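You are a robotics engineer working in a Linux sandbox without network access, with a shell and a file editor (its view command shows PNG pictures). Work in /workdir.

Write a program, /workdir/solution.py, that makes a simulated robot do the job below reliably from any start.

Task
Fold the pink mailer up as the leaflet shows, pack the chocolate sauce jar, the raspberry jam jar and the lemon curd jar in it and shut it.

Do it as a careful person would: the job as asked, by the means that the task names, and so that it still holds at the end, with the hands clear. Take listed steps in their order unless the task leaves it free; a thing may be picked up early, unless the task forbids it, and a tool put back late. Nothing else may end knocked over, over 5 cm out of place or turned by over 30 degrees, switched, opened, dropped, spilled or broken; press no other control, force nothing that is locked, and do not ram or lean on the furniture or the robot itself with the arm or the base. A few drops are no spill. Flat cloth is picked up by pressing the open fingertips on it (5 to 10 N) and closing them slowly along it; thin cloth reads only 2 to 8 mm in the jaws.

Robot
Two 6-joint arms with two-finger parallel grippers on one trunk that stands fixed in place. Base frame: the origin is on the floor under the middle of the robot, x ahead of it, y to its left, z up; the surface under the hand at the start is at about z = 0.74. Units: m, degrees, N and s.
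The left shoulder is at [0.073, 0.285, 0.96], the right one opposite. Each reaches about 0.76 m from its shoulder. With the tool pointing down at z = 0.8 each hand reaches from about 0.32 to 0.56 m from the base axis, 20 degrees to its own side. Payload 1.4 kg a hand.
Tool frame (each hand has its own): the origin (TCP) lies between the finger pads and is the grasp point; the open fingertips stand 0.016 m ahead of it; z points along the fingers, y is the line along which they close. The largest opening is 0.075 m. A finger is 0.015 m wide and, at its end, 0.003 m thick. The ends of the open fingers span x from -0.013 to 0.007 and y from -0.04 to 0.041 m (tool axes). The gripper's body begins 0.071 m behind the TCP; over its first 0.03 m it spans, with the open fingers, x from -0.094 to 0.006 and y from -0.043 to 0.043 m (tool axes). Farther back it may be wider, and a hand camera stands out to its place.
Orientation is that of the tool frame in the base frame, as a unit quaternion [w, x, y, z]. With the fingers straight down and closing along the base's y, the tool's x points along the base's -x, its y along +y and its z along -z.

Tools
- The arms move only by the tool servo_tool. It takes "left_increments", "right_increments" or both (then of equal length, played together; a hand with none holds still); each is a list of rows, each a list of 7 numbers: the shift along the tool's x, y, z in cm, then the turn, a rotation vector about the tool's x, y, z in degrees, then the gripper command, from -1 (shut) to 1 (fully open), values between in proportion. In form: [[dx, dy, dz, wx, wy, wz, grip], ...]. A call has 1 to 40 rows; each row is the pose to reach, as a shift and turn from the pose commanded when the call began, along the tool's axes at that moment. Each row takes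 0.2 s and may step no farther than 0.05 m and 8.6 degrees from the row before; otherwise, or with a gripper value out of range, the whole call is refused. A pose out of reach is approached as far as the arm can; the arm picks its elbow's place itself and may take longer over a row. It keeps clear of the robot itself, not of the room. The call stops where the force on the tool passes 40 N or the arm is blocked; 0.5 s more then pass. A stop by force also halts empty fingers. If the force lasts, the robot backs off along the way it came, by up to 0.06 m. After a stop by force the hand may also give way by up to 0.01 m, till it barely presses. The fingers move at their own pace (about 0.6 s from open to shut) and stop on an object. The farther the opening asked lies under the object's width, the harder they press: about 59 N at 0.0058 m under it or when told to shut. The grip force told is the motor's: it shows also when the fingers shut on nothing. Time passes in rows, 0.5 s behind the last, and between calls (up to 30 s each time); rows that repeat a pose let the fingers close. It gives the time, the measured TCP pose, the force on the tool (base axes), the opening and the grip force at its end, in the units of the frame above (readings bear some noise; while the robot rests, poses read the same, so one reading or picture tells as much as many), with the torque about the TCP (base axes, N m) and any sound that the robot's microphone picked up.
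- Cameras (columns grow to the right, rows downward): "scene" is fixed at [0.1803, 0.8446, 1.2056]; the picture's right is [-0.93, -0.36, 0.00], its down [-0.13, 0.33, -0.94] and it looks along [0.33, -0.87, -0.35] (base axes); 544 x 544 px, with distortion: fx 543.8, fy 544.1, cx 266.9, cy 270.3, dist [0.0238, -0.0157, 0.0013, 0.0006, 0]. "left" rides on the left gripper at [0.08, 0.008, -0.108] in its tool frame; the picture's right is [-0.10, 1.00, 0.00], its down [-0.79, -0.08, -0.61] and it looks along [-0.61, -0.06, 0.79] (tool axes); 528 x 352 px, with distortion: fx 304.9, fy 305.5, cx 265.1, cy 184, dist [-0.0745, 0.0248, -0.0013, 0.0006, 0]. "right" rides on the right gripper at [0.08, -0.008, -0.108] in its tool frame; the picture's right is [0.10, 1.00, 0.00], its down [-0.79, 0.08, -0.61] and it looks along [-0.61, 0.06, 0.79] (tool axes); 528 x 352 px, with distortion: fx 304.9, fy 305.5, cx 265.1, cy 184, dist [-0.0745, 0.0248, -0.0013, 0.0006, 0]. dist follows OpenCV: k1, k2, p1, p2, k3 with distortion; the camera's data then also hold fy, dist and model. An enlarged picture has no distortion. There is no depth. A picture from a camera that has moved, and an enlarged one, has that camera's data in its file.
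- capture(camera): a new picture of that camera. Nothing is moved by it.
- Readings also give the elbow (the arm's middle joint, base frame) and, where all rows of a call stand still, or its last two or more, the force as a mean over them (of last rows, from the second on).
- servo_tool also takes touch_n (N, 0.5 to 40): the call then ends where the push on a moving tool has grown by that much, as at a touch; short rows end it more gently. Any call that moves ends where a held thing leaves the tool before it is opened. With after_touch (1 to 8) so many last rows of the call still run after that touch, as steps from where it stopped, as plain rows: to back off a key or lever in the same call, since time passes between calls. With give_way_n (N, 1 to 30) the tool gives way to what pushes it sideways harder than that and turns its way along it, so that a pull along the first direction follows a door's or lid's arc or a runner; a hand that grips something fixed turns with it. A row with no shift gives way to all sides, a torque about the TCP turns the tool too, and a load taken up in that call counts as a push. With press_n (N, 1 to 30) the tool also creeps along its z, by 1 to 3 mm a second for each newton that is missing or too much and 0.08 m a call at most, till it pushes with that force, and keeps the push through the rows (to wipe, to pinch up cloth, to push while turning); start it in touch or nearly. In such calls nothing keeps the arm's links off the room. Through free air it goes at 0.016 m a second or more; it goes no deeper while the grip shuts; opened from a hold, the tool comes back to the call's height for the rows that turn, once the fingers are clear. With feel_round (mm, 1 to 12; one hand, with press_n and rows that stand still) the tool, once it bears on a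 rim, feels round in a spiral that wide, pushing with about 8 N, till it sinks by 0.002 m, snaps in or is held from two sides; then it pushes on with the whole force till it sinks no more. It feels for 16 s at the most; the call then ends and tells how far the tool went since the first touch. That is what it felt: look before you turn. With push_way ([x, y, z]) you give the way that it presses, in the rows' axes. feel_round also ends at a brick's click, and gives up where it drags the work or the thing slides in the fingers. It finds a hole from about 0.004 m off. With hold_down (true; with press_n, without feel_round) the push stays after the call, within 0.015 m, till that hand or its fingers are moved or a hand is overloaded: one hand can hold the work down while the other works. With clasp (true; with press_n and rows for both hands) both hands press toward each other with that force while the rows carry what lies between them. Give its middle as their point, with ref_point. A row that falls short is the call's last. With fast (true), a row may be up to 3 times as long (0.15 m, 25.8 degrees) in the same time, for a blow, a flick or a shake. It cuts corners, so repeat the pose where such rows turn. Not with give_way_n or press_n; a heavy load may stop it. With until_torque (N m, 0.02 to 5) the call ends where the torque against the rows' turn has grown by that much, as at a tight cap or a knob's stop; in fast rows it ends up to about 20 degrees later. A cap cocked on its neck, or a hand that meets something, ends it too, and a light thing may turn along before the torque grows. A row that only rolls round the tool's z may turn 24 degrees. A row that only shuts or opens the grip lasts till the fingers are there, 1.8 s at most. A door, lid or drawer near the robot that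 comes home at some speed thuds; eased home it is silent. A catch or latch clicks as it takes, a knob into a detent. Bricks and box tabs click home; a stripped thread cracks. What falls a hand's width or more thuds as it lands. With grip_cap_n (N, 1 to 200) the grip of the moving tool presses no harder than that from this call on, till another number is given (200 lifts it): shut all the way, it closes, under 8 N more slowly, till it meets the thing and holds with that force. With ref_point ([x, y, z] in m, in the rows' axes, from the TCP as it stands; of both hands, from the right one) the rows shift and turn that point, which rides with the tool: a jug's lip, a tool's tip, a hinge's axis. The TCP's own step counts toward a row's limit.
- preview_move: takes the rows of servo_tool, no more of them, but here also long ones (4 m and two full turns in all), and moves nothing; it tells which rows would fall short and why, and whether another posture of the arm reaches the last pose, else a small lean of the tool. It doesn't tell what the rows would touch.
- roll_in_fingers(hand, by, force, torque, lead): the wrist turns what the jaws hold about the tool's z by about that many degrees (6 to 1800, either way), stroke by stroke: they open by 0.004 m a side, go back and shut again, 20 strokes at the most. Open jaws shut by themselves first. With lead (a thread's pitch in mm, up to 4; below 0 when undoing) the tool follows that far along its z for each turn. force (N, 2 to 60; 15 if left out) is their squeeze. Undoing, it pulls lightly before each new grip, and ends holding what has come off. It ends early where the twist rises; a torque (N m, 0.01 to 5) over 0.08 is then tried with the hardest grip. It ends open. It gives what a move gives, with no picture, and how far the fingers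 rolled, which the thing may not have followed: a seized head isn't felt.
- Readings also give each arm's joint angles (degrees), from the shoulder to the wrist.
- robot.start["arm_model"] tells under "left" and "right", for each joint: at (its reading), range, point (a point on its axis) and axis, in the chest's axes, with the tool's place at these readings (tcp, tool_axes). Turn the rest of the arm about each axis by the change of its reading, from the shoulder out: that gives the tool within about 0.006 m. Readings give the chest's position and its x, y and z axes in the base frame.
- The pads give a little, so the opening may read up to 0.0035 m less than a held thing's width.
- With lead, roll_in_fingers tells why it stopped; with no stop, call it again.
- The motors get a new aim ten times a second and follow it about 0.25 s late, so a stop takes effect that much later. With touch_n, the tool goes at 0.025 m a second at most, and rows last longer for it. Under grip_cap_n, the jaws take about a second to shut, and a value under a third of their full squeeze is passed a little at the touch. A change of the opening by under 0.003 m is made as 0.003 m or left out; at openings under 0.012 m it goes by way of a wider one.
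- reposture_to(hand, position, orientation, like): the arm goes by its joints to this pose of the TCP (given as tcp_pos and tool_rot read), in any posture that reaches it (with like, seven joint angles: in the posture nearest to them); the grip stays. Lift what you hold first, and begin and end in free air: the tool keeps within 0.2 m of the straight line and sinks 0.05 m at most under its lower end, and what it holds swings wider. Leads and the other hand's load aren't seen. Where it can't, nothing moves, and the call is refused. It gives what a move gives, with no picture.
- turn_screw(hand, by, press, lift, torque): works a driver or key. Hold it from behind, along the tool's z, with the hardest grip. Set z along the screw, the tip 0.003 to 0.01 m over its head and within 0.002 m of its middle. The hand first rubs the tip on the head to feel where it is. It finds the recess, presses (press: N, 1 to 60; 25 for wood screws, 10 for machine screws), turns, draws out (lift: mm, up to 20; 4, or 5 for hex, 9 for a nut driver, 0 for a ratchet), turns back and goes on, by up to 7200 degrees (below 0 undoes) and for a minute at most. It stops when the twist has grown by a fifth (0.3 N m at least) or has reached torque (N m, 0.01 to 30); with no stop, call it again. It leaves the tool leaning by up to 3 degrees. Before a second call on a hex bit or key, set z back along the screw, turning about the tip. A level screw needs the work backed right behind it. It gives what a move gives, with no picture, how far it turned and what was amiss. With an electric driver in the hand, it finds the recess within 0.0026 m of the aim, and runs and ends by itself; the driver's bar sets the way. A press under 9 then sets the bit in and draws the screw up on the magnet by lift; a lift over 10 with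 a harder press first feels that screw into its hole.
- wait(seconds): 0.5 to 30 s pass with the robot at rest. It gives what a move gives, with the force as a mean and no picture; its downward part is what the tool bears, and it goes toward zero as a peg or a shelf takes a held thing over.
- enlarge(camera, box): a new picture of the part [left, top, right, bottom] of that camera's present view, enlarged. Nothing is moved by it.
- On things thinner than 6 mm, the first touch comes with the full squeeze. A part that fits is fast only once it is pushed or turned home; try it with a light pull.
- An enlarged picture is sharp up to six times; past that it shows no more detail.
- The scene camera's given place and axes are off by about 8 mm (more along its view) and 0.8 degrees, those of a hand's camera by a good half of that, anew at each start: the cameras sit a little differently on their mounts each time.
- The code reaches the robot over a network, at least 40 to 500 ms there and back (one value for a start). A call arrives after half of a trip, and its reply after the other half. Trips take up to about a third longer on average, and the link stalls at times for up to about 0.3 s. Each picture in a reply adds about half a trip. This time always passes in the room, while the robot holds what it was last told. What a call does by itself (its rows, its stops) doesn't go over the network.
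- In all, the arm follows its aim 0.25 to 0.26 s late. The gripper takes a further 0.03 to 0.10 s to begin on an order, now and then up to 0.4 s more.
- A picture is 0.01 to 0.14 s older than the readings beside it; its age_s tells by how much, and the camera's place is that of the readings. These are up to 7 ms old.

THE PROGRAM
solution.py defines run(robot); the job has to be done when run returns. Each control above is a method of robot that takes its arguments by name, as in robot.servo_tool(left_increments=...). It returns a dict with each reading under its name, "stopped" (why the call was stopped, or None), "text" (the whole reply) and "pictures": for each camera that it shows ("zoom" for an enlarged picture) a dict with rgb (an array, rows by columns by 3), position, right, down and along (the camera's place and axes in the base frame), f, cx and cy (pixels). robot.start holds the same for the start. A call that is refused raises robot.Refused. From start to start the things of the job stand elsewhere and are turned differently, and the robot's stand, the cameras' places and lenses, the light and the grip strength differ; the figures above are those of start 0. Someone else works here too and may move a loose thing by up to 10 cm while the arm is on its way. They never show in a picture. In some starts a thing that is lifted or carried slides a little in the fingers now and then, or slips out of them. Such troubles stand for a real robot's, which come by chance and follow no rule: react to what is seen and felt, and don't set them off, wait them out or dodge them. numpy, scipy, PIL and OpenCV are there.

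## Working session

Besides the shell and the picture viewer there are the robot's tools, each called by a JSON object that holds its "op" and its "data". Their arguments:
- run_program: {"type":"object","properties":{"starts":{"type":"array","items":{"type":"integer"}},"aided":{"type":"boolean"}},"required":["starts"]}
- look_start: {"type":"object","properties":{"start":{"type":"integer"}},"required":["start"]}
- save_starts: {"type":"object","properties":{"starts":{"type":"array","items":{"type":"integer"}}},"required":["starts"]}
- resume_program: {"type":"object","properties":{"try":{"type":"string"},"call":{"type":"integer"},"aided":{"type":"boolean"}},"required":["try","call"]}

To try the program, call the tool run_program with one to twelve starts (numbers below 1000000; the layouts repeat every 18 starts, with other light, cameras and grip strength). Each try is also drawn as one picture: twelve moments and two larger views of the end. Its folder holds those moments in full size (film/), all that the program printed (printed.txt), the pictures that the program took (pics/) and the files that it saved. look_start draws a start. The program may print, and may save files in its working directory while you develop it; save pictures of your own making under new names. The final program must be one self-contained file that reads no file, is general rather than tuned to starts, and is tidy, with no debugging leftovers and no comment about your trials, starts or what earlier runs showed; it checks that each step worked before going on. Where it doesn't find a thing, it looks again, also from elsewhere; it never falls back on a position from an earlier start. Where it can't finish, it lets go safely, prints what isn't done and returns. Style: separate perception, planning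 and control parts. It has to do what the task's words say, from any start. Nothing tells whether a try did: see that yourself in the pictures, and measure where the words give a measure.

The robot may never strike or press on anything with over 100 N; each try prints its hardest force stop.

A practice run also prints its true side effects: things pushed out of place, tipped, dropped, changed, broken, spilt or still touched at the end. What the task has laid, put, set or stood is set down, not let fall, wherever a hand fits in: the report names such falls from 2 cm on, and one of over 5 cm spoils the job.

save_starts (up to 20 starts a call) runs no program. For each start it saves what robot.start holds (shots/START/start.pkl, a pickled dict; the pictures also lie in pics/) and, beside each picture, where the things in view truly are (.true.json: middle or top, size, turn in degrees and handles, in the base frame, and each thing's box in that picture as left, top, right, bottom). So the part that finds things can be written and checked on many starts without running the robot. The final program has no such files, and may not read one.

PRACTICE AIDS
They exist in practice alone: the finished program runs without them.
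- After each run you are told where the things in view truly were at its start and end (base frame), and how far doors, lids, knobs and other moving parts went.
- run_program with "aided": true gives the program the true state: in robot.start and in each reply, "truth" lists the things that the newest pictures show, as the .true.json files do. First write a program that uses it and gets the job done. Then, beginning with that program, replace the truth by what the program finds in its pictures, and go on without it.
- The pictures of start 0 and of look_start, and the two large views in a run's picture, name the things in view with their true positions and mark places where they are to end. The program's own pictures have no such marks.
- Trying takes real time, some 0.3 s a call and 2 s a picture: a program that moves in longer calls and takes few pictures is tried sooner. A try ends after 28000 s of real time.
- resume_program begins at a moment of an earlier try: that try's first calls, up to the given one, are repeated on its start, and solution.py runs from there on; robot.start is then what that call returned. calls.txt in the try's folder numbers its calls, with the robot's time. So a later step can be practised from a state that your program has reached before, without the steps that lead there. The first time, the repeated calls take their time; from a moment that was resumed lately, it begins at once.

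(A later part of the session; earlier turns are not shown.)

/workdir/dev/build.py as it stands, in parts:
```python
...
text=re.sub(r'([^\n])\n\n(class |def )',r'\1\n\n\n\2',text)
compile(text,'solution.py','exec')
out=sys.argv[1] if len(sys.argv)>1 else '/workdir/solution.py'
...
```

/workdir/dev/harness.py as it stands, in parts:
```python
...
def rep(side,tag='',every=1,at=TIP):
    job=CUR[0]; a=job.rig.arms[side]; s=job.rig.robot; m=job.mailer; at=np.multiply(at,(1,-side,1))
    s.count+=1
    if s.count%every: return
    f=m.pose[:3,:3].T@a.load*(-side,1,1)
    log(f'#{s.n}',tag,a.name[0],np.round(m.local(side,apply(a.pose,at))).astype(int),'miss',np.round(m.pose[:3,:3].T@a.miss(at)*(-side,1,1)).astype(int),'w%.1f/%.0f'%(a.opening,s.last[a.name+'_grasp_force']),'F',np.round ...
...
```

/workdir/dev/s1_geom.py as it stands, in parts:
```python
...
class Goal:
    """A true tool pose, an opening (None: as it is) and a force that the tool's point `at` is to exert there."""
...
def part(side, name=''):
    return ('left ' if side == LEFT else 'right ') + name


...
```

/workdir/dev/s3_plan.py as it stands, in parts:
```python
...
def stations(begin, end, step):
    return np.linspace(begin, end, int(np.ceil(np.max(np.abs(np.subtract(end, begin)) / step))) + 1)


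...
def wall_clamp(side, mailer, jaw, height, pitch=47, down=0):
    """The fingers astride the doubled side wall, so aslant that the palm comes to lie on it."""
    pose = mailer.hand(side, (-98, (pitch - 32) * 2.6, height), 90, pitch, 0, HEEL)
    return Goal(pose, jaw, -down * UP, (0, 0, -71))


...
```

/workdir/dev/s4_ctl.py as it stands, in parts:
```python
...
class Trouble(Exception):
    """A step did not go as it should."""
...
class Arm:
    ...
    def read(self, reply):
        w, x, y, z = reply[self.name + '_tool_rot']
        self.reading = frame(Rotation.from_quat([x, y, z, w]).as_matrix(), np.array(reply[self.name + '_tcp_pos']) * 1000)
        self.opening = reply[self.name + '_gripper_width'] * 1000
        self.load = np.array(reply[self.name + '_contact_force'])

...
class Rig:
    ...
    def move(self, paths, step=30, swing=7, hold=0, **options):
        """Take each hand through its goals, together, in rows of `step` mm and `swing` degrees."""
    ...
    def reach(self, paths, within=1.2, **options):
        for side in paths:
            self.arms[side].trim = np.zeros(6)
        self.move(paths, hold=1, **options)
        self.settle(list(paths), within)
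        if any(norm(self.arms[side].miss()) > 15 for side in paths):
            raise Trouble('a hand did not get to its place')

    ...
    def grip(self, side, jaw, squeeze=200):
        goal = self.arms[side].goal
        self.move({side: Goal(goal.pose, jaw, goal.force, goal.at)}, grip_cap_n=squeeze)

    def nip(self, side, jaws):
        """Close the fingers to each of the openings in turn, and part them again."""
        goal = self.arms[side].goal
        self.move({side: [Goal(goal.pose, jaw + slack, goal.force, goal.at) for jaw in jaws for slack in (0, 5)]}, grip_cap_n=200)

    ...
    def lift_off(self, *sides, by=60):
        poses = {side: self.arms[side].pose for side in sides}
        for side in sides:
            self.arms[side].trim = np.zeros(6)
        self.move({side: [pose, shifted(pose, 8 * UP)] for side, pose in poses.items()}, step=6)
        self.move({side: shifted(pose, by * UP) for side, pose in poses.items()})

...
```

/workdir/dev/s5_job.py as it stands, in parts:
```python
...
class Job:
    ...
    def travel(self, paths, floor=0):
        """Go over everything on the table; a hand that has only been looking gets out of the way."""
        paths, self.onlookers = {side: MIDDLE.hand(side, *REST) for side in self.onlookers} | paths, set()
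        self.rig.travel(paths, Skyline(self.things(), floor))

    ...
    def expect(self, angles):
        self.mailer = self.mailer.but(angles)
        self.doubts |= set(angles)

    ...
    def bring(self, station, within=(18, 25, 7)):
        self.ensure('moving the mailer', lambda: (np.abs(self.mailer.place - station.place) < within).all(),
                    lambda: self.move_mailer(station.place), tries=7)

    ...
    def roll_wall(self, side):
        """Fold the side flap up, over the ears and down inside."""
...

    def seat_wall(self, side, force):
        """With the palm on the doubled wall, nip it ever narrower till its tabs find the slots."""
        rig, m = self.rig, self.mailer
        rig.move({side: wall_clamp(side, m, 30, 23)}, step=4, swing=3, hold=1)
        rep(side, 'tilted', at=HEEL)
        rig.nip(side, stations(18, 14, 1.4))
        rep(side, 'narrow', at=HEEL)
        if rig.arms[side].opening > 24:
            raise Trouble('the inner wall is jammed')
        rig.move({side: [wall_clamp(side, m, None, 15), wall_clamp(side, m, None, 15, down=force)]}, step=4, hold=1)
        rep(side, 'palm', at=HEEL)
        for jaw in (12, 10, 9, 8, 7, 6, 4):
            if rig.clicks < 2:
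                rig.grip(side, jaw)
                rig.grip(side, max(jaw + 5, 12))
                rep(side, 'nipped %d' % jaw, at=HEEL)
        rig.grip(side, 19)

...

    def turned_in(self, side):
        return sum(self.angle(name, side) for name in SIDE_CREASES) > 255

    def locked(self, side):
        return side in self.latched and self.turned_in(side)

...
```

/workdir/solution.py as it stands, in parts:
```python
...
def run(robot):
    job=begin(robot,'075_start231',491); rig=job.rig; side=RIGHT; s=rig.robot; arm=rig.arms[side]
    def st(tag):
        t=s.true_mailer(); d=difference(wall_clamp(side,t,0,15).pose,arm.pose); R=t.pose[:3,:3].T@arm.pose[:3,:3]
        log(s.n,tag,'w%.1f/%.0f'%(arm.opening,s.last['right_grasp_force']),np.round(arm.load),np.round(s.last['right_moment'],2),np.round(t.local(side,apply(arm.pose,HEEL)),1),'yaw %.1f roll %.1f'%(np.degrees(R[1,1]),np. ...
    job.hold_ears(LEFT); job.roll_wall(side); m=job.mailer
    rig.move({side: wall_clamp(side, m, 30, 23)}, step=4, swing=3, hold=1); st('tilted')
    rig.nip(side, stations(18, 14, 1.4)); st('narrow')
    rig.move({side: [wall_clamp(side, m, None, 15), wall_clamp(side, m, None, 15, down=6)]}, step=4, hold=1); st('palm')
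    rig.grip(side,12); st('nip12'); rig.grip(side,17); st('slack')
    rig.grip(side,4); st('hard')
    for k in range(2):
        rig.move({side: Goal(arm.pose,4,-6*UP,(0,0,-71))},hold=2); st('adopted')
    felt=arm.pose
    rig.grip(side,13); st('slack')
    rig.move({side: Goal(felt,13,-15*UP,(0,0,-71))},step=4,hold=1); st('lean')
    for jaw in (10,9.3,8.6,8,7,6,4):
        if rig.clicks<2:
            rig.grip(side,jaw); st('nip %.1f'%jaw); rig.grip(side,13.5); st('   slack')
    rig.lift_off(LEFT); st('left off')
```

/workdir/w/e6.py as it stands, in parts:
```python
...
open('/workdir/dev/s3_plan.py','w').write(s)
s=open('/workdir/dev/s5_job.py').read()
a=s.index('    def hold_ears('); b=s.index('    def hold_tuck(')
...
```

{"op": "resume_program", "data": {"try": "075_start231", "call": 491, "aided": true}}

```text
start 231: the program ran to its end; ended at 872 s after 52 calls; force stops 0; side effects: mailer right roll is still touched; picture: runs/084_start231/film.png
truly, at the start (base frame, m): pink mailer middle [0.298, -0.132, 0.741], turned -78.0 degrees; chocolate sauce jar middle [0.478, -0.273, 0.759], turned -43.0 degrees; pink mailer inside top [0.302, -0.131, 0.743], turned -78.0 degrees; raspberry jam jar middle [0.485, 0.124, 0.759], turned -174.0 degrees; lemon curd jar middle [0.496, -0.522, 0.759], turned 85.0 degrees; pink mailer left outer wall middle [0.269, 0.0, 0.741], turned to -0.0 degrees (shut 90.0, open 0.0); pink mailer left wall top middle [0.261, 0.034, 0.741], turned to 0.0 degrees (shut 90.0, open 0.0); pink mailer right inner wall middle [0.342, -0.331, 0.741], turned to 0.0 degrees (shut 90.0, open 0.0); pink mailer left back ear middle [0.356, 0.009, 0.741], turned to 0.0 degrees (shut 90.0, open 0.0);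 pink mailer left inner wall middle [0.254, 0.067, 0.741], turned to 0.0 degrees (shut 90.0, open 0.0); pink mailer right wall top middle [0.334, -0.298, 0.741], turned to 0.0 degrees (shut 90.0, open 0.0); pink mailer front wall middle [0.212, -0.151, 0.741], turned to 0.0 degrees (shut 90.0, open 0.0); pink mailer back wall middle [0.384, -0.113, 0.741], turned to -0.0 degrees (shut 90.0, open 0.0); pink mailer right outer wall middle [0.327, -0.264, 0.741], turned to -0.0 degrees (shut 90.0, open 0.0); pink mailer right front ear middle [0.24, -0.273, 0.741], turned to -0.0 degrees (shut 90.0, open 0.0); pink mailer left lid wing middle [0.444, 0.018, 0.741], turned to 0.0 degrees (shut 90.0, open 0.0)
truly, at the end (base frame, m): pink mailer middle [0.363, 0.054, 0.742], turned -88.0 degrees; pink mailer inside top [0.367, 0.054, 0.743], turned -88.0 degrees; raspberry jam jar middle [0.443, 0.385, 0.759], turned -174.0 degrees; pink mailer right inner wall middle [0.366, -0.042, 0.774], turned to 90.3 degrees (shut 90.0, open 0.0); pink mailer right outer wall middle [0.366, -0.049, 0.773], turned to 89.6 degrees (shut 90.0, open 0.0); pink mailer right wall top middle [0.366, -0.046, 0.805], turned to 89.0 degrees (shut 90.0, open 0.0); pink mailer right front ear middle [0.335, -0.047, 0.771], turned to 89.5 degrees (shut 90.0, open 0.0); pink mailer left lid wing middle [0.418, 0.171, 0.86], turned to 0.7 degrees (shut 90.0, open 0.0); pink mailer left front ear middle [0.329, 0.155, 0.771], turned to 86.1 degrees (shut 90.0, open 0.0); pink mailer left back ear middle [0.392, 0.154, 0.772], turned to 92.3 degrees (shut 90.0, open 0.0); pink mailer lid middle [0.422, 0.056, 0.86], turned to -0.5 degrees (shut 90.0, open 0.0); pink mailer right lid wing middle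 [0.425, -0.059, 0.86], turned to 0.1 degrees (shut 90.0, open 0.0); pink mailer back wall middle [0.42, 0.056, 0.773], turned to 89.3 degrees (shut 90.0, open 0.0); pink mailer left outer wall middle [0.359, 0.184, 0.759], turned to 33.1 degrees (shut 90.0, open 0.0); pink mailer left wall top middle [0.359, 0.213, 0.778], turned to -0.4 degrees (shut 90.0, open 0.0); pink mailer front wall middle [0.307, 0.052, 0.773], turned to 91.0 degrees (shut 90.0, open 0.0)
truly, parts that move: pink mailer left outer wall turns from 90 (shut) to 0 (open) degrees: -0 at the start, -0 to 43.1 on the way, 33.1 at the end; pink mailer left wall top turns from 90 (shut) to 0 (open) degrees: 0 at the start, -0.4 to 1.2 on the way, -0.4 at the end; pink mailer right inner wall turns from 90 (shut) to 0 (open) degrees: 0 at the start, 0 to 98.7 on the way, 90.3 at the end; pink mailer left back ear turns from 90 (shut) to 0 (open) degrees: 0 at the start, 0 to 98.5 on the way, 92.3 at the end; pink mailer left inner wall turns from 90 (shut) to 0 (open) degrees: 0 at the start, 0 to 1.2 on the way, -0 at the end; pink mailer right wall top turns from 90 (shut) to 0 (open) degrees: 0 at the start, 0 to 98.5 on the way, 89 at the end; pink mailer front wall turns from 90 (shut) to 0 (open) degrees: 0 at the start, 0 to 91.6 on the way, 91 at the end; pink mailer back wall turns from 90 (shut) to 0 (open) degrees: -0 at the start, -0 to 89.3 on the way, 89.3 at the end
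```

```bash
cd /workdir; cat runs/084_start231/log.txt | grep -vE "sweep|roll [0-9]{3}" | cut -c1-220
```

```text
   glance 0.73 0.99 1737 [ 1.5  1.1 -0. ]
#500 ears l [-100    4   54] miss [ 0 -4 -2] w22.6/0 F [ 0  1 14] (361 45 -91) low:31 front:92 back:86 row:44
#508 ears l [-101    4   54] miss [ 1 -4 -2] w22.2/0 F [ 0  2 15] (360 46 -91) low:31 front:90 back:88 row:44
531 tilted w29.8/1 [-0.  1. -0.] [-0.  0.  0.] [-91.   27.   22.9] yaw 0.7 roll 1.6 row 88.9 rwt 97.8 riw 56.8 back 88.6 front 90.0 sum 154.6
532 narrow w17.8/7 [-1. -0.  0.] [0.2 0.  0.1] [-97.4  28.4  25.4] yaw 2.5 roll 1.1 row 89.3 rwt 80.0 riw 88.2 back 89.1 front 90.0 sum 168.2
533 palm w18.0/8 [-3. -1.  9.] [0.  0.1 0.1] [-97.   30.4  26. ] yaw 2.7 roll 0.6 row 89.2 rwt 80.0 riw 88.3 back 89.1 front 90.0 sum 168.3
#534 STOP stopped in row 1 (right hand): the held thing left the tool; the commanded pose is now the measured one
#534  > heard: click, click
535 nip12 w12.6/1 [-1.  0.  8.] [0.1 0.5 0. ] [-101.    24.3   13.7] yaw 1.0 roll 0.4 row 89.7 rwt 82.8 riw 97.3 back 89.1 front 91.2 sum 180.1
536 slack w16.6/0 [0. 2. 6.] [-0.1  0.3 -0. ] [-100.4   24.4   14.2] yaw 1.5 roll 0.8 row 89.6 rwt 82.9 riw 96.4 back 89.1 front 91.2 sum 179.3
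537 hard w8.6/39 [-0.  1.  6.] [-0.   0.1  0.1] [-100.    23.8   13.7] yaw 1.1 roll 0.8 row 89.9 rwt 85.4 riw 95.1 back 89.1 front 91.2 sum 180.5
538 adopted w8.6/39 [-0.  1.  8.] [-0.1  0.1  0.1] [-100.    24.    13.5] yaw 0.9 roll 0.7 row 89.8 rwt 85.4 riw 95.1 back 89.1 front 91.2 sum 180.5
539 adopted w8.6/38 [-1.  0.  7.] [-0.   0.2  0.1] [-100.1   24.    13.5] yaw 1.0 roll 0.7 row 89.8 rwt 85.4 riw 95.1 back 89.1 front 91.2 sum 180.5
540 slack w12.6/0 [0. 0. 6.] [-0.   0.2 -0.1] [-98.5  23.7  13.5] yaw 0.7 roll 1.2 row 89.6 rwt 85.4 riw 93.9 back 89.1 front 91.2 sum 179.3
541 lean w12.6/0 [ 2.  1. 14.] [-0.1  0.7 -0.1] [-96.2  24.1  13.9] yaw 0.7 roll 1.7 row 89.6 rwt 86.8 riw 92.5 back 89.1 front 91.2 sum 179.3
543 left off w12.6/0 [ 2.  2. 13.] [-0.1  0.8 -0.1] [-96.3  24.9  13.6] yaw 0.7 roll 1.7 row 89.6 rwt 89.0 riw 90.3 back 89.3 front 91.0 sum 179.3
```

```bash
cd /workdir && python3 - <<'EOF'
s=open('solution.py').read()
a=s.index("    rig.move({side: [wall_clamp(side, m, None, 15), wall"); b=s.index("    for jaw in (10,9.3")
s=s[:a]+'''    rig.grip(side,12); st('nip12'); rig.grip(side,17); st('slack')
    rig.grip(side,4); st('hard')
    rig.grip(side,14); st('slack')
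    rig.move({side: [wall_clamp(side, m, None, 15), wall_clamp(side, m, None, 15, down=6)]}, step=4, hold=1); st('palm')
    rig.grip(side,4); st('hard')
    felt=arm.pose
    rig.grip(side,13); st('slack')
    rig.move({side: Goal(felt,13,-15*UP,(0,0,-71))},step=4,hold=1); st('lean')
'''+s[b:]
open('solution.py','w').write(s)
EOF
```

```text
(no output)
```

{"op": "resume_program", "data": {"try": "075_start231", "call": 491, "aided": true}}

```text
start 231: the program ran to its end; ended at 871 s after 52 calls; force stops 0; side effects: mailer right roll is still touched; picture: runs/085_start231/film.png
truly, at the start (base frame, m): pink mailer middle [0.298, -0.132, 0.741], turned -78.0 degrees; chocolate sauce jar middle [0.478, -0.273, 0.759], turned -43.0 degrees; pink mailer inside top [0.302, -0.131, 0.743], turned -78.0 degrees; raspberry jam jar middle [0.485, 0.124, 0.759], turned -174.0 degrees; lemon curd jar middle [0.496, -0.522, 0.759], turned 85.0 degrees; pink mailer left outer wall middle [0.269, 0.0, 0.741], turned to -0.0 degrees (shut 90.0, open 0.0); pink mailer left wall top middle [0.261, 0.034, 0.741], turned to 0.0 degrees (shut 90.0, open 0.0); pink mailer right inner wall middle [0.342, -0.331, 0.741], turned to 0.0 degrees (shut 90.0, open 0.0); pink mailer left back ear middle [0.356, 0.009, 0.741], turned to 0.0 degrees (shut 90.0, open 0.0); pink mailer left inner wall middle [0.254, 0.067, 0.741], turned to 0.0 degrees (shut 90.0, open 0.0); pink mailer right wall top middle [0.334, -0.298, 0.741], turned to 0.0 degrees (shut 90.0, open 0.0); pink mailer front wall middle [0.212, -0.151, 0.741], turned to 0.0 degrees (shut 90.0, open 0.0); pink mailer back wall middle [0.384, -0.113, 0.741], turned to -0.0 degrees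 (shut 90.0, open 0.0); pink mailer right outer wall middle [0.327, -0.264, 0.741], turned to -0.0 degrees (shut 90.0, open 0.0); pink mailer right front ear middle [0.24, -0.273, 0.741], turned to -0.0 degrees (shut 90.0, open 0.0); pink mailer left lid wing middle [0.444, 0.018, 0.741], turned to 0.0 degrees (shut 90.0, open 0.0)
truly, at the end (base frame, m): pink mailer middle [0.362, 0.052, 0.741], turned -88.0 degrees; pink mailer inside top [0.366, 0.052, 0.743], turned -88.0 degrees; raspberry jam jar middle [0.443, 0.385, 0.759], turned -174.0 degrees; pink mailer right outer wall middle [0.365, -0.051, 0.773], turned to 90.0 degrees (shut 90.0, open 0.0); pink mailer right inner wall middle [0.365, -0.044, 0.773], turned to 90.6 degrees (shut 90.0, open 0.0); pink mailer right wall top middle [0.365, -0.047, 0.804], turned to 89.8 degrees (shut 90.0, open 0.0); pink mailer right front ear middle [0.334, -0.048, 0.771], turned to 90.0 degrees (shut 90.0, open 0.0); pink mailer left lid wing middle [0.419, 0.169, 0.86], turned to 0.7 degrees (shut 90.0, open 0.0); pink mailer left front ear middle [0.327, 0.153, 0.771], turned to 85.8 degrees (shut 90.0, open 0.0); pink mailer left back ear middle [0.391, 0.152, 0.773], turned to 91.9 degrees (shut 90.0, open 0.0); pink mailer right lid wing middle [0.426, -0.061, 0.86], turned to 0.1 degrees (shut 90.0, open 0.0); pink mailer lid middle [0.422, 0.054, 0.859], turned to -0.0 degrees (shut 90.0, open 0.0); pink mailer back wall middle [0.419, 0.054, 0.773], turned to 87.9 degrees (shut 90.0, open 0.0); pink mailer left outer wall middle [0.358, 0.182, 0.759], turned to 33.0 degrees (shut 90.0, open 0.0); pink mailer left wall top middle [0.357, 0.211, 0.778], turned to -0.3 degrees (shut 90.0, open 0.0); pink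 mailer left inner wall middle [0.356, 0.24, 0.796], turned to -0.1 degrees (shut 90.0, open 0.0)
truly, parts that move: pink mailer left outer wall turns from 90 (shut) to 0 (open) degrees: -0 at the start, -0 to 43.1 on the way, 33 at the end; pink mailer left wall top turns from 90 (shut) to 0 (open) degrees: 0 at the start, -0.3 to 1.2 on the way, -0.3 at the end; pink mailer right inner wall turns from 90 (shut) to 0 (open) degrees: 0 at the start, 0 to 109.4 on the way, 90.6 at the end; pink mailer left back ear turns from 90 (shut) to 0 (open) degrees: 0 at the start, 0 to 97.5 on the way, 91.9 at the end; pink mailer left inner wall turns from 90 (shut) to 0 (open) degrees: 0 at the start, -0.1 to 1.2 on the way, -0.1 at the end; pink mailer right wall top turns from 90 (shut) to 0 (open) degrees: 0 at the start, 0 to 98.1 on the way, 89.8 at the end; pink mailer front wall turns from 90 (shut) to 0 (open) degrees: 0 at the start, 0 to 91.2 on the way, 90.6 at the end; pink mailer back wall turns from 90 (shut) to 0 (open) degrees: -0 at the start, -0 to 90.6 on the way, 87.9 at the end
```

```bash
cd /workdir; cat runs/085_start231/log.txt | grep -vE "sweep|roll [0-9]{3}" | cut -c1-220
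```

```text
   glance 0.74 0.99 1743 [2.2 1.3 0.1]
#500 ears l [-100    3   54] miss [ 0 -3 -2] w22.4/0 F [-1  1 13] (360 45 -91) low:31 front:91 back:86 row:44
#509 ears l [-100    3   53] miss [ 0 -3 -1] w21.4/0 F [-1  1 14] (360 45 -91) low:31 front:91 back:90 row:44
531 tilted w29.8/0 [-2.  1. -0.] [0. 0. 0.] [-91.5  29.   22.8] yaw 0.6 roll 1.5 row 88.9 rwt 97.5 riw 56.9 back 90.3 front 91.0 sum 154.4
532 narrow w18.0/9 [-1.  0.  1.] [0.1 0.  0.1] [-97.  30.  26.] yaw 2.4 roll 1.1 row 89.2 rwt 81.2 riw 86.5 back 90.6 front 91.0 sum 167.7
#533 STOP stopped in row 1 (right hand): the held thing left the tool; the commanded pose is now the measured one
534 nip12 w11.6/3 [-2. -1.  2.] [ 0.1 -0.   0.1] [-99.8  31.5  26.2] yaw 1.8 roll 0.8 row 89.8 rwt 69.6 riw 107.0 back 90.6 front 91.1 sum 176.6
535 slack w16.6/0 [-1. -0.  0.] [ 0. -0.  0.] [-100.6   31.6   25.7] yaw 1.6 roll 0.8 row 89.7 rwt 69.7 riw 106.9 back 90.6 front 91.2 sum 176.6
536 hard w8.6/38 [-2. -0.  1.] [-0.1 -0.2  0.1] [-101.6   29.9   25.4] yaw 1.6 roll 0.3 row 90.0 rwt 70.7 riw 109.4 back 90.6 front 91.2 sum 180.1
537 slack w13.6/0 [-0. -0. -0.] [-0. -0.  0.] [-101.6   29.9   25.3] yaw 1.6 roll 0.3 row 89.8 rwt 72.4 riw 106.6 back 90.6 front 91.2 sum 179.0
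#538  > heard: click, click
538 palm w13.6/0 [1. 1. 5.] [-0.   0.3 -0. ] [-101.5   29.4   14.9] yaw 1.5 roll 0.5 row 89.6 rwt 80.7 riw 98.6 back 90.6 front 91.2 sum 179.3
539 hard w8.8/33 [1. 1. 5.] [-0.2  0.4  0.1] [-99.5  29.1  14.8] yaw 1.6 roll 0.5 row 89.7 rwt 81.7 riw 98.7 back 90.6 front 91.2 sum 180.4
540 slack w12.8/1 [ 0. -1.  6.] [0.1 0.3 0.1] [-100.1   28.6   14.3] yaw 1.6 roll 0.4 row 90.4 rwt 82.2 riw 97.1 back 90.6 front 91.2 sum 179.3
541 lean w12.6/0 [-0.  1. 13.] [ 0.   0.7 -0. ] [-97.9  29.8  14.5] yaw 1.5 roll 1.1 row 90.3 rwt 88.8 riw 91.6 back 90.6 front 91.2 sum 180.4
543 left off w12.8/0 [ 0.  1. 15.] [ 0.   0.8 -0. ] [-98.3  29.7  14.4] yaw 1.5 roll 0.9 row 90.0 rwt 89.8 riw 90.6 back 87.9 front 90.6 sum 180.4
```

```bash
cd /workdir && cat > w/e7.py <<'EOF'
s=open('/workdir/dev/s5_job.py').read()
a=s.index('    def seat_wall('); b=s.index('    def turned_in(')
s=s[:a]+'''    def seat_wall(self, side, force, squeeze):
        """Lean the palm on the doubled wall, squeezed beforehand or not, and nip it ever narrower till its tabs click."""
        rig, m = self.rig, self.mailer
        if rig.clicks >= 2:
            return
        rig.move({side: wall_clamp(side, m, 30, 30 if squeeze else 23)}, step=4, swing=3, hold=1)
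        rep(side, 'tilted', at=HEEL)
        rig.nip(side, stations(18, 14, 1.4))
        if rig.arms[side].opening > 24:
            raise Trouble('the inner wall is jammed')
        for jaw in (4, 13) * squeeze:
            rig.grip(side, jaw)
        rep(side, 'narrow', at=HEEL)
        rig.move({side: [wall_clamp(side, m, None, 15), wall_clamp(side, m, None, 15, down=force)]}, step=4, hold=1)
        rep(side, 'palm', at=HEEL)
        for jaw in (12, 10, 9, 8, 7, 6, 4):
            if rig.clicks < 2:
                rig.grip(side, jaw)
                rig.grip(side, max(jaw + 4, 13))
                rep(side, 'nipped %d' % jaw, 2, at=HEEL)
        rig.move({side: wall_clamp(side, m, None, 13, down=15)}, step=4, hold=3)
        rep(side, 'home', at=HEEL)

    def lock_wall(self, side):
        self.bring(LOCKING, (14, 25, 7))
        rig = self.rig
        rig.clicks = 0
        self.latched.discard(side)
        take, leave = (self.hold_front, rig.let_go) if self.locked(-side) else (self.hold_ears, rig.lift_off)
        take(-side)
        if self.turned_in(side):
            self.expect({part(side, name): 90 for name in SIDE_CREASES})
            self.travel({side: wall_clamp(side, self.mailer, 44, 85)})
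            rig.reach({side: wall_clamp(side, self.mailer, 44, 30)}, step=12, within=2.5)
        else:
            self.roll_wall(side)
        self.seat_wall(side, 8, squeeze=False)
        self.seat_wall(side, 14, squeeze=True)
        leave(-side)
        self.seat_wall(side, 11, squeeze=True)
        self.seat_wall(side, 6, squeeze=False)
        if rig.clicks < 2:
            raise Trouble('the tabs did not click')
        self.latched.add(side)
        rig.grip(side, OPENING)
        rig.lift_off(side, by=75)

'''+s[b:]
open('/workdir/dev/s5_job.py','w').write(s)
EOF
python3 w/e7.py && python3 dev/dry.py 15 | cut -c1-170 | grep -E "lock|rror"; cat dev/full.py; cp dev/full.py solution.py
```

```text
locking the right inner wall       jar110 cf 17 gd  63 leaf 184 y  393 | jar 66 cf 31 gd  27 leaf 186 y -382 gap (86, 'cam', 'hand') rows 186
locking the left inner wall        jar 56 cf 30 gd  26 leaf 185 y  477 | jar182 cf 33 gd  55 leaf 255 y -303 gap (72, 'hand', 'hand') rows 125
import sys; sys.path.insert(0,'/workdir/dev')
from harness import *
@guarded
def run(robot):
    go(begin(robot))
```

{"op": "run_program", "data": {"starts": [234,238,247,251], "aided": true}}

```text
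start 234: the program ran to its end; ended at 1619 s after 910 calls; force stops 0; side effects: none; picture: runs/086_start234/film.png
truly, at the start (base frame, m): pink mailer middle [0.353, -0.105, 0.741], turned -123.0 degrees; chocolate sauce jar middle [0.418, -0.403, 0.759], turned 169.0 degrees; pink mailer inside top [0.356, -0.107, 0.743], turned -123.0 degrees; raspberry jam jar middle [0.463, 0.165, 0.759], turned 155.0 degrees; lemon curd jar middle [0.548, -0.35, 0.759], turned 49.0 degrees; pink mailer front wall middle [0.279, -0.057, 0.741], turned to 0.0 degrees (shut 90.0, open 0.0); pink mailer right back ear middle [0.357, -0.257, 0.741], turned to 0.0 degrees (shut 90.0, open 0.0); pink mailer left front ear middle [0.348, 0.047, 0.741], turned to -0.0 degrees (shut 90.0, open 0.0); pink mailer right wall top middle [0.26, -0.247, 0.741], turned to 0.0 degrees (shut 90.0, open 0.0); pink mailer right inner wall middle [0.241, -0.276, 0.741], turned to 0.0 degrees (shut 90.0, open 0.0); pink mailer right outer wall middle [0.279, -0.218, 0.741], turned to -0.0 degrees (shut 90.0, open 0.0); pink mailer right lid wing middle [0.436, -0.297, 0.741], turned to 0.0 degrees (shut 90.0, open 0.0); pink mailer left outer wall middle [0.426, 0.008, 0.741], turned to -0.0 degrees (shut 90.0, open 0.0); pink mailer left wall top middle [0.445, 0.037, 0.741], turned to 0.0 degrees (shut 90.0, open 0.0); pink mailer right front ear middle [0.212, -0.162, 0.741], turned to -0.0 degrees (shut 90.0, open 0.0); pink mailer back wall middle [0.426, -0.153, 0.741], turned to -0.0 degrees (shut 90.0, open 0.0)
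truly, at the end (base frame, m): pink mailer left wall top middle [0.374, 0.138, 0.804], turned to 91.5 degrees (shut 90.0, open 0.0); pink mailer left outer wall middle [0.374, 0.141, 0.773], turned to 89.6 degrees (shut 90.0, open 0.0); pink mailer left lid wing middle [0.375, 0.127, 0.779], turned to 97.4 degrees (shut 90.0, open 0.0); pink mailer left inner wall middle [0.374, 0.134, 0.773], turned to 87.9 degrees (shut 90.0, open 0.0); pink mailer right wall top middle [0.368, -0.062, 0.805], turned to 89.8 degrees (shut 90.0, open 0.0); pink mailer lid middle [0.371, 0.038, 0.802], turned to 91.2 degrees (shut 90.0, open 0.0); pink mailer right outer wall middle [0.368, -0.066, 0.773], turned to 89.6 degrees (shut 90.0, open 0.0); pink mailer right inner wall middle [0.368, -0.059, 0.774], turned to 89.5 degrees (shut 90.0, open 0.0); pink mailer front wall middle [0.314, 0.04, 0.773], turned to 89.2 degrees (shut 90.0, open 0.0); pink mailer tuck flap middle [0.317, 0.039, 0.772], turned to 88.4 degrees (shut 90.0, open 0.0); pink mailer right lid wing middle [0.369, -0.05, 0.779], turned to 100.3 degrees (shut 90.0, open 0.0); pink mailer back wall middle [0.427, 0.036, 0.773], turned to 91.2 degrees (shut 90.0, open 0.0); mailer leaflet middle [0.739, 0.233, 0.873], turned -88.0 degrees
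truly, parts that move: pink mailer front wall turns from 90 (shut) to 0 (open) degrees: 0 at the start, 0 to 142.7 on the way, 89.2 at the end; pink mailer right back ear turns from 90 (shut) to 0 (open) degrees: 0 at the start, -17.1 to 172 on the way, 89.5 at the end; pink mailer left front ear turns from 90 (shut) to 0 (open) degrees: -0 at the start, -9.4 to 171.9 on the way, 89.5 at the end; pink mailer right wall top turns from 90 (shut) to 0 (open) degrees: 0 at the start, -0.5 to 98.3 on the way, 89.8 at the end; pink mailer right inner wall turns from 90 (shut) to 0 (open) degrees: 0 at the start, -0.3 to 111.9 on the way, 89.5 at the end; pink mailer right outer wall turns from 90 (shut) to 0 (open) degrees: -0 at the start, -0 to 90.5 on the way, 89.6 at the end; pink mailer right lid wing turns from 90 (shut) to 0 (open) degrees: 0 at the start, 0 to 172 on the way, 100.3 at the end; pink mailer left outer wall turns from 90 (shut) to 0 (open) degrees: -0 at the start, -1.5 to 90.5 on the way, 89.6 at the end
making room: the raspberry jam jar is not in the fingers

start 238: the program ran to its end; ended at 1802 s after 1124 calls; force stops 0; side effects: none; picture: runs/086_start238/film.png
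truly, at the start (base frame, m): pink mailer middle [0.296, -0.073, 0.741], turned -66.0 degrees; chocolate sauce jar middle [0.501, -0.276, 0.759], turned -110.0 degrees; pink mailer inside top [0.3, -0.072, 0.743], turned -66.0 degrees; raspberry jam jar middle [0.463, 0.165, 0.759], turned -147.0 degrees; lemon curd jar middle [0.639, -0.221, 0.759], turned 109.0 degrees; pink mailer right wall top middle [0.367, -0.228, 0.741], turned to 0.0 degrees (shut 90.0, open 0.0); pink mailer left outer wall middle [0.241, 0.049, 0.741], turned to -0.0 degrees (shut 90.0, open 0.0); pink mailer right inner wall middle [0.381, -0.259, 0.741], turned to 0.0 degrees (shut 90.0, open 0.0); pink mailer right outer wall middle [0.352, -0.196, 0.741], turned to -0.0 degrees (shut 90.0, open 0.0); pink mailer left wall top middle [0.226, 0.081, 0.741], turned to 0.0 degrees (shut 90.0, open 0.0); pink mailer left back ear middle [0.324, 0.076, 0.741], turned to 0.0 degrees (shut 90.0, open 0.0); pink mailer right front ear middle [0.269, -0.223, 0.741], turned to -0.0 degrees (shut 90.0, open 0.0); pink mailer left inner wall middle [0.212, 0.112, 0.741], turned to 0.0 degrees (shut 90.0, open 0.0); pink mailer right back ear middle [0.427, -0.151, 0.741], turned to 0.0 degrees (shut 90.0, open 0.0); pink mailer back wall middle [0.377, -0.037, 0.741], turned to -0.0 degrees (shut 90.0, open 0.0); pink mailer left lid wing middle [0.408, 0.104, 0.741], turned to 0.0 degrees (shut 90.0, open 0.0)
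truly, at the end (base frame, m): pink mailer left wall top middle [0.366, 0.139, 0.804], turned to 91.4 degrees (shut 90.0, open 0.0); pink mailer left outer wall middle [0.366, 0.142, 0.773], turned to 89.6 degrees (shut 90.0, open 0.0); pink mailer left lid wing middle [0.366, 0.127, 0.779], turned to 98.6 degrees (shut 90.0, open 0.0); pink mailer left inner wall middle [0.366, 0.135, 0.773], turned to 87.9 degrees (shut 90.0, open 0.0); pink mailer right wall top middle [0.357, -0.061, 0.805], turned to 81.8 degrees (shut 90.0, open 0.0); pink mailer lid middle [0.362, 0.039, 0.802], turned to 91.2 degrees (shut 90.0, open 0.0); pink mailer right outer wall middle [0.357, -0.065, 0.773], turned to 89.6 degrees (shut 90.0, open 0.0); pink mailer right inner wall middle [0.357, -0.058, 0.774], turned to 97.5 degrees (shut 90.0, open 0.0); pink mailer right lid wing middle [0.359, -0.05, 0.779], turned to 96.9 degrees (shut 90.0, open 0.0); pink mailer front wall middle [0.305, 0.041, 0.773], turned to 89.2 degrees (shut 90.0, open 0.0); pink mailer tuck flap middle [0.308, 0.041, 0.772], turned to 88.4 degrees (shut 90.0, open 0.0); pink mailer back wall middle [0.417, 0.036, 0.773], turned to 91.2 degrees (shut 90.0, open 0.0); mailer leaflet middle [0.666, 0.23, 0.873], turned -80.0 degrees
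truly, parts that move: pink mailer right wall top turns from 90 (shut) to 0 (open) degrees: 0 at the start, -0.9 to 83.6 on the way, 81.8 at the end; pink mailer left outer wall turns from 90 (shut) to 0 (open) degrees: -0 at the start, -0.4 to 90.4 on the way, 89.6 at the end; pink mailer right inner wall turns from 90 (shut) to 0 (open) degrees: 0 at the start, -0.7 to 118.8 on the way, 97.5 at the end; pink mailer right outer wall turns from 90 (shut) to 0 (open) degrees: -0 at the start, -0 to 90.5 on the way, 89.6 at the end; pink mailer left wall top turns from 90 (shut) to 0 (open) degrees: 0 at the start, -1.6 to 99.4 on the way, 91.4 at the end; pink mailer left back ear turns from 90 (shut) to 0 (open) degrees: 0 at the start, -2.4 to 172 on the way, 89.5 at the end; pink mailer right front ear turns from 90 (shut) to 0 (open) degrees: -0 at the start, -9.9 to 172 on the way, 89.5 at the end; pink mailer left inner wall turns from 90 (shut) to 0 (open) degrees: 0 at the start, -1.5 to 109.1 on the way, 87.9 at the end
making room: the raspberry jam jar seems to have been moved
locking the right inner wall: the tabs did not click

start 247: the program ran to its end; ended at 1651 s after 895 calls; force stops 1, the hardest at 40 N; side effects: none; picture: runs/086_start247/film.png
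truly, at the start (base frame, m): pink mailer middle [0.464, -0.063, 0.741], turned -101.0 degrees; chocolate sauce jar middle [0.37, -0.36, 0.759], turned 166.0 degrees; pink mailer inside top [0.468, -0.064, 0.743], turned -101.0 degrees; raspberry jam jar middle [0.45, 0.22, 0.759], turned 158.0 degrees; lemon curd jar middle [0.547, -0.295, 0.759], turned 166.0 degrees; pink mailer right inner wall middle [0.426, -0.263, 0.741], turned to 0.0 degrees (shut 90.0, open 0.0); pink mailer right front ear middle [0.356, -0.17, 0.741], turned to -0.0 degrees (shut 90.0, open 0.0); pink mailer right wall top middle [0.433, -0.23, 0.741], turned to 0.0 degrees (shut 90.0, open 0.0); pink mailer right outer wall middle [0.439, -0.196, 0.741], turned to -0.0 degrees (shut 90.0, open 0.0); pink mailer left front ear middle [0.401, 0.076, 0.741], turned to -0.0 degrees (shut 90.0, open 0.0); pink mailer front wall middle [0.377, -0.047, 0.741], turned to 0.0 degrees (shut 90.0, open 0.0); pink mailer right back ear middle [0.526, -0.201, 0.741], turned to 0.0 degrees (shut 90.0, open 0.0); pink mailer left outer wall middle [0.488, 0.07, 0.741], turned to -0.0 degrees (shut 90.0, open 0.0); pink mailer left wall top middle [0.495, 0.104, 0.741], turned to 0.0 degrees (shut 90.0, open 0.0); pink mailer left inner wall middle [0.501, 0.138, 0.741], turned to 0.0 degrees (shut 90.0, open 0.0); pink mailer right lid wing middle [0.614, -0.208, 0.741], turned to 0.0 degrees (shut 90.0, open 0.0)
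truly, at the end (base frame, m): pink mailer left wall top middle [0.367, 0.151, 0.805], turned to 90.1 degrees (shut 90.0, open 0.0); pink mailer left outer wall middle [0.367, 0.154, 0.773], turned to 89.6 degrees (shut 90.0, open 0.0); pink mailer left lid wing middle [0.367, 0.139, 0.779], turned to 98.6 degrees (shut 90.0, open 0.0); pink mailer left inner wall middle [0.367, 0.147, 0.774], turned to 89.3 degrees (shut 90.0, open 0.0); pink mailer right wall top middle [0.363, -0.049, 0.804], turned to 90.5 degrees (shut 90.0, open 0.0); pink mailer lid middle [0.365, 0.051, 0.802], turned to 91.2 degrees (shut 90.0, open 0.0); pink mailer right outer wall middle [0.362, -0.053, 0.773], turned to 89.6 degrees (shut 90.0, open 0.0); pink mailer right inner wall middle [0.363, -0.045, 0.773], turned to 88.8 degrees (shut 90.0, open 0.0); pink mailer right lid wing middle [0.364, -0.038, 0.779], turned to 96.7 degrees (shut 90.0, open 0.0); pink mailer front wall middle [0.308, 0.052, 0.773], turned to 89.2 degrees (shut 90.0, open 0.0); pink mailer tuck flap middle [0.311, 0.052, 0.772], turned to 88.4 degrees (shut 90.0, open 0.0); pink mailer back wall middle [0.42, 0.05, 0.773], turned to 91.2 degrees (shut 90.0, open 0.0); mailer leaflet middle [0.744, 0.285, 0.873], turned -86.0 degrees
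truly, parts that move: pink mailer right inner wall turns from 90 (shut) to 0 (open) degrees: 0 at the start, -0.9 to 98.3 on the way, 88.8 at the end; pink mailer right front ear turns from 90 (shut) to 0 (open) degrees: -0 at the start, -9.3 to 171.9 on the way, 89.5 at the end; pink mailer right wall top turns from 90 (shut) to 0 (open) degrees: 0 at the start, -1.1 to 98.6 on the way, 90.5 at the end; pink mailer right outer wall turns from 90 (shut) to 0 (open) degrees: -0 at the start, -0.1 to 90.5 on the way, 89.6 at the end; pink mailer left front ear turns from 90 (shut) to 0 (open) degrees: -0 at the start, -9.3 to 169.3 on the way, 89.5 at the end; pink mailer front wall turns from 90 (shut) to 0 (open) degrees: 0 at the start, 0 to 142.7 on the way, 89.2 at the end; pink mailer right back ear turns from 90 (shut) to 0 (open) degrees: 0 at the start, -20.7 to 172 on the way, 89.5 at the end; pink mailer left outer wall turns from 90 (shut) to 0 (open) degrees: -0 at the start, -0.2 to 90.5 on the way, 89.6 at the end
lifting the front wall: stopped in row 4 (right hand): the force on the tool passed its limit at 40 N (the readings are from after the stop); the commanded pose is now the measured one

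start 251: the program ran to its end; ended at 1423 s after 936 calls; force stops 0; side effects: none; picture: runs/086_start251/film.png
truly, at the start (base frame, m): pink mailer middle [0.293, -0.003, 0.741], turned -59.0 degrees; chocolate sauce jar middle [0.574, -0.261, 0.759], turned -173.0 degrees; pink mailer inside top [0.296, -0.001, 0.743], turned -59.0 degrees; raspberry jam jar middle [0.471, 0.468, 0.759], turned -145.0 degrees; lemon curd jar middle [0.489, -0.231, 0.759], turned -58.0 degrees; pink mailer right front ear middle [0.283, -0.154, 0.741], turned to -0.0 degrees (shut 90.0, open 0.0); pink mailer right outer wall middle [0.363, -0.118, 0.741], turned to -0.0 degrees (shut 90.0, open 0.0); pink mailer right wall top middle [0.38, -0.148, 0.741], turned to 0.0 degrees (shut 90.0, open 0.0); pink mailer right inner wall middle [0.398, -0.178, 0.741], turned to 0.0 degrees (shut 90.0, open 0.0); pink mailer front wall middle [0.218, -0.048, 0.741], turned to 0.0 degrees (shut 90.0, open 0.0); pink mailer right back ear middle [0.432, -0.065, 0.741], turned to 0.0 degrees (shut 90.0, open 0.0); pink mailer back wall middle [0.369, 0.043, 0.741], turned to -0.0 degrees (shut 90.0, open 0.0); pink mailer left back ear middle [0.303, 0.149, 0.741], turned to 0.0 degrees (shut 90.0, open 0.0); pink mailer left outer wall middle [0.223, 0.113, 0.741], turned to -0.0 degrees (shut 90.0, open 0.0); pink mailer left wall top middle [0.205, 0.143, 0.741], turned to 0.0 degrees (shut 90.0, open 0.0); pink mailer left lid wing middle [0.383, 0.186, 0.741], turned to 0.0 degrees (shut 90.0, open 0.0)
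truly, at the end (base frame, m): pink mailer left wall top middle [0.361, 0.141, 0.804], turned to 91.5 degrees (shut 90.0, open 0.0); pink mailer left outer wall middle [0.361, 0.145, 0.773], turned to 89.6 degrees (shut 90.0, open 0.0); pink mailer left lid wing middle [0.362, 0.131, 0.779], turned to 95.7 degrees (shut 90.0, open 0.0); pink mailer left inner wall middle [0.361, 0.138, 0.773], turned to 87.9 degrees (shut 90.0, open 0.0); pink mailer right wall top middle [0.36, -0.059, 0.805], turned to 89.3 degrees (shut 90.0, open 0.0); pink mailer right outer wall middle [0.36, -0.062, 0.773], turned to 89.6 degrees (shut 90.0, open 0.0); pink mailer right inner wall middle [0.36, -0.055, 0.774], turned to 90.1 degrees (shut 90.0, open 0.0); pink mailer right lid wing middle [0.361, -0.048, 0.779], turned to 95.7 degrees (shut 90.0, open 0.0); pink mailer lid middle [0.361, 0.041, 0.802], turned to 91.2 degrees (shut 90.0, open 0.0); pink mailer front wall middle [0.303, 0.041, 0.773], turned to 89.2 degrees (shut 90.0, open 0.0); pink mailer tuck flap middle [0.306, 0.041, 0.772], turned to 88.4 degrees (shut 90.0, open 0.0); pink mailer back wall middle [0.416, 0.041, 0.773], turned to 91.2 degrees (shut 90.0, open 0.0); mailer leaflet middle [0.678, 0.432, 0.873], turned -93.0 degrees
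truly, parts that move: pink mailer right front ear turns from 90 (shut) to 0 (open) degrees: -0 at the start, -9.6 to 172 on the way, 89.5 at the end; pink mailer right outer wall turns from 90 (shut) to 0 (open) degrees: -0 at the start, -0 to 90.5 on the way, 89.6 at the end; pink mailer right wall top turns from 90 (shut) to 0 (open) degrees: 0 at the start, -1 to 98.4 on the way, 89.3 at the end; pink mailer right inner wall turns from 90 (shut) to 0 (open) degrees: 0 at the start, -0.9 to 97.9 on the way, 90.1 at the end; pink mailer front wall turns from 90 (shut) to 0 (open) degrees: 0 at the start, 0 to 142.5 on the way, 89.2 at the end; pink mailer right back ear turns from 90 (shut) to 0 (open) degrees: 0 at the start, -20.4 to 171.2 on the way, 89.5 at the end; pink mailer back wall turns from 90 (shut) to 0 (open) degrees: -0 at the start, -0.1 to 146 on the way, 91.2 at the end; pink mailer left back ear turns from 90 (shut) to 0 (open) degrees: 0 at the start, -20.4 to 169.4 on the way, 89.5 at the end
```

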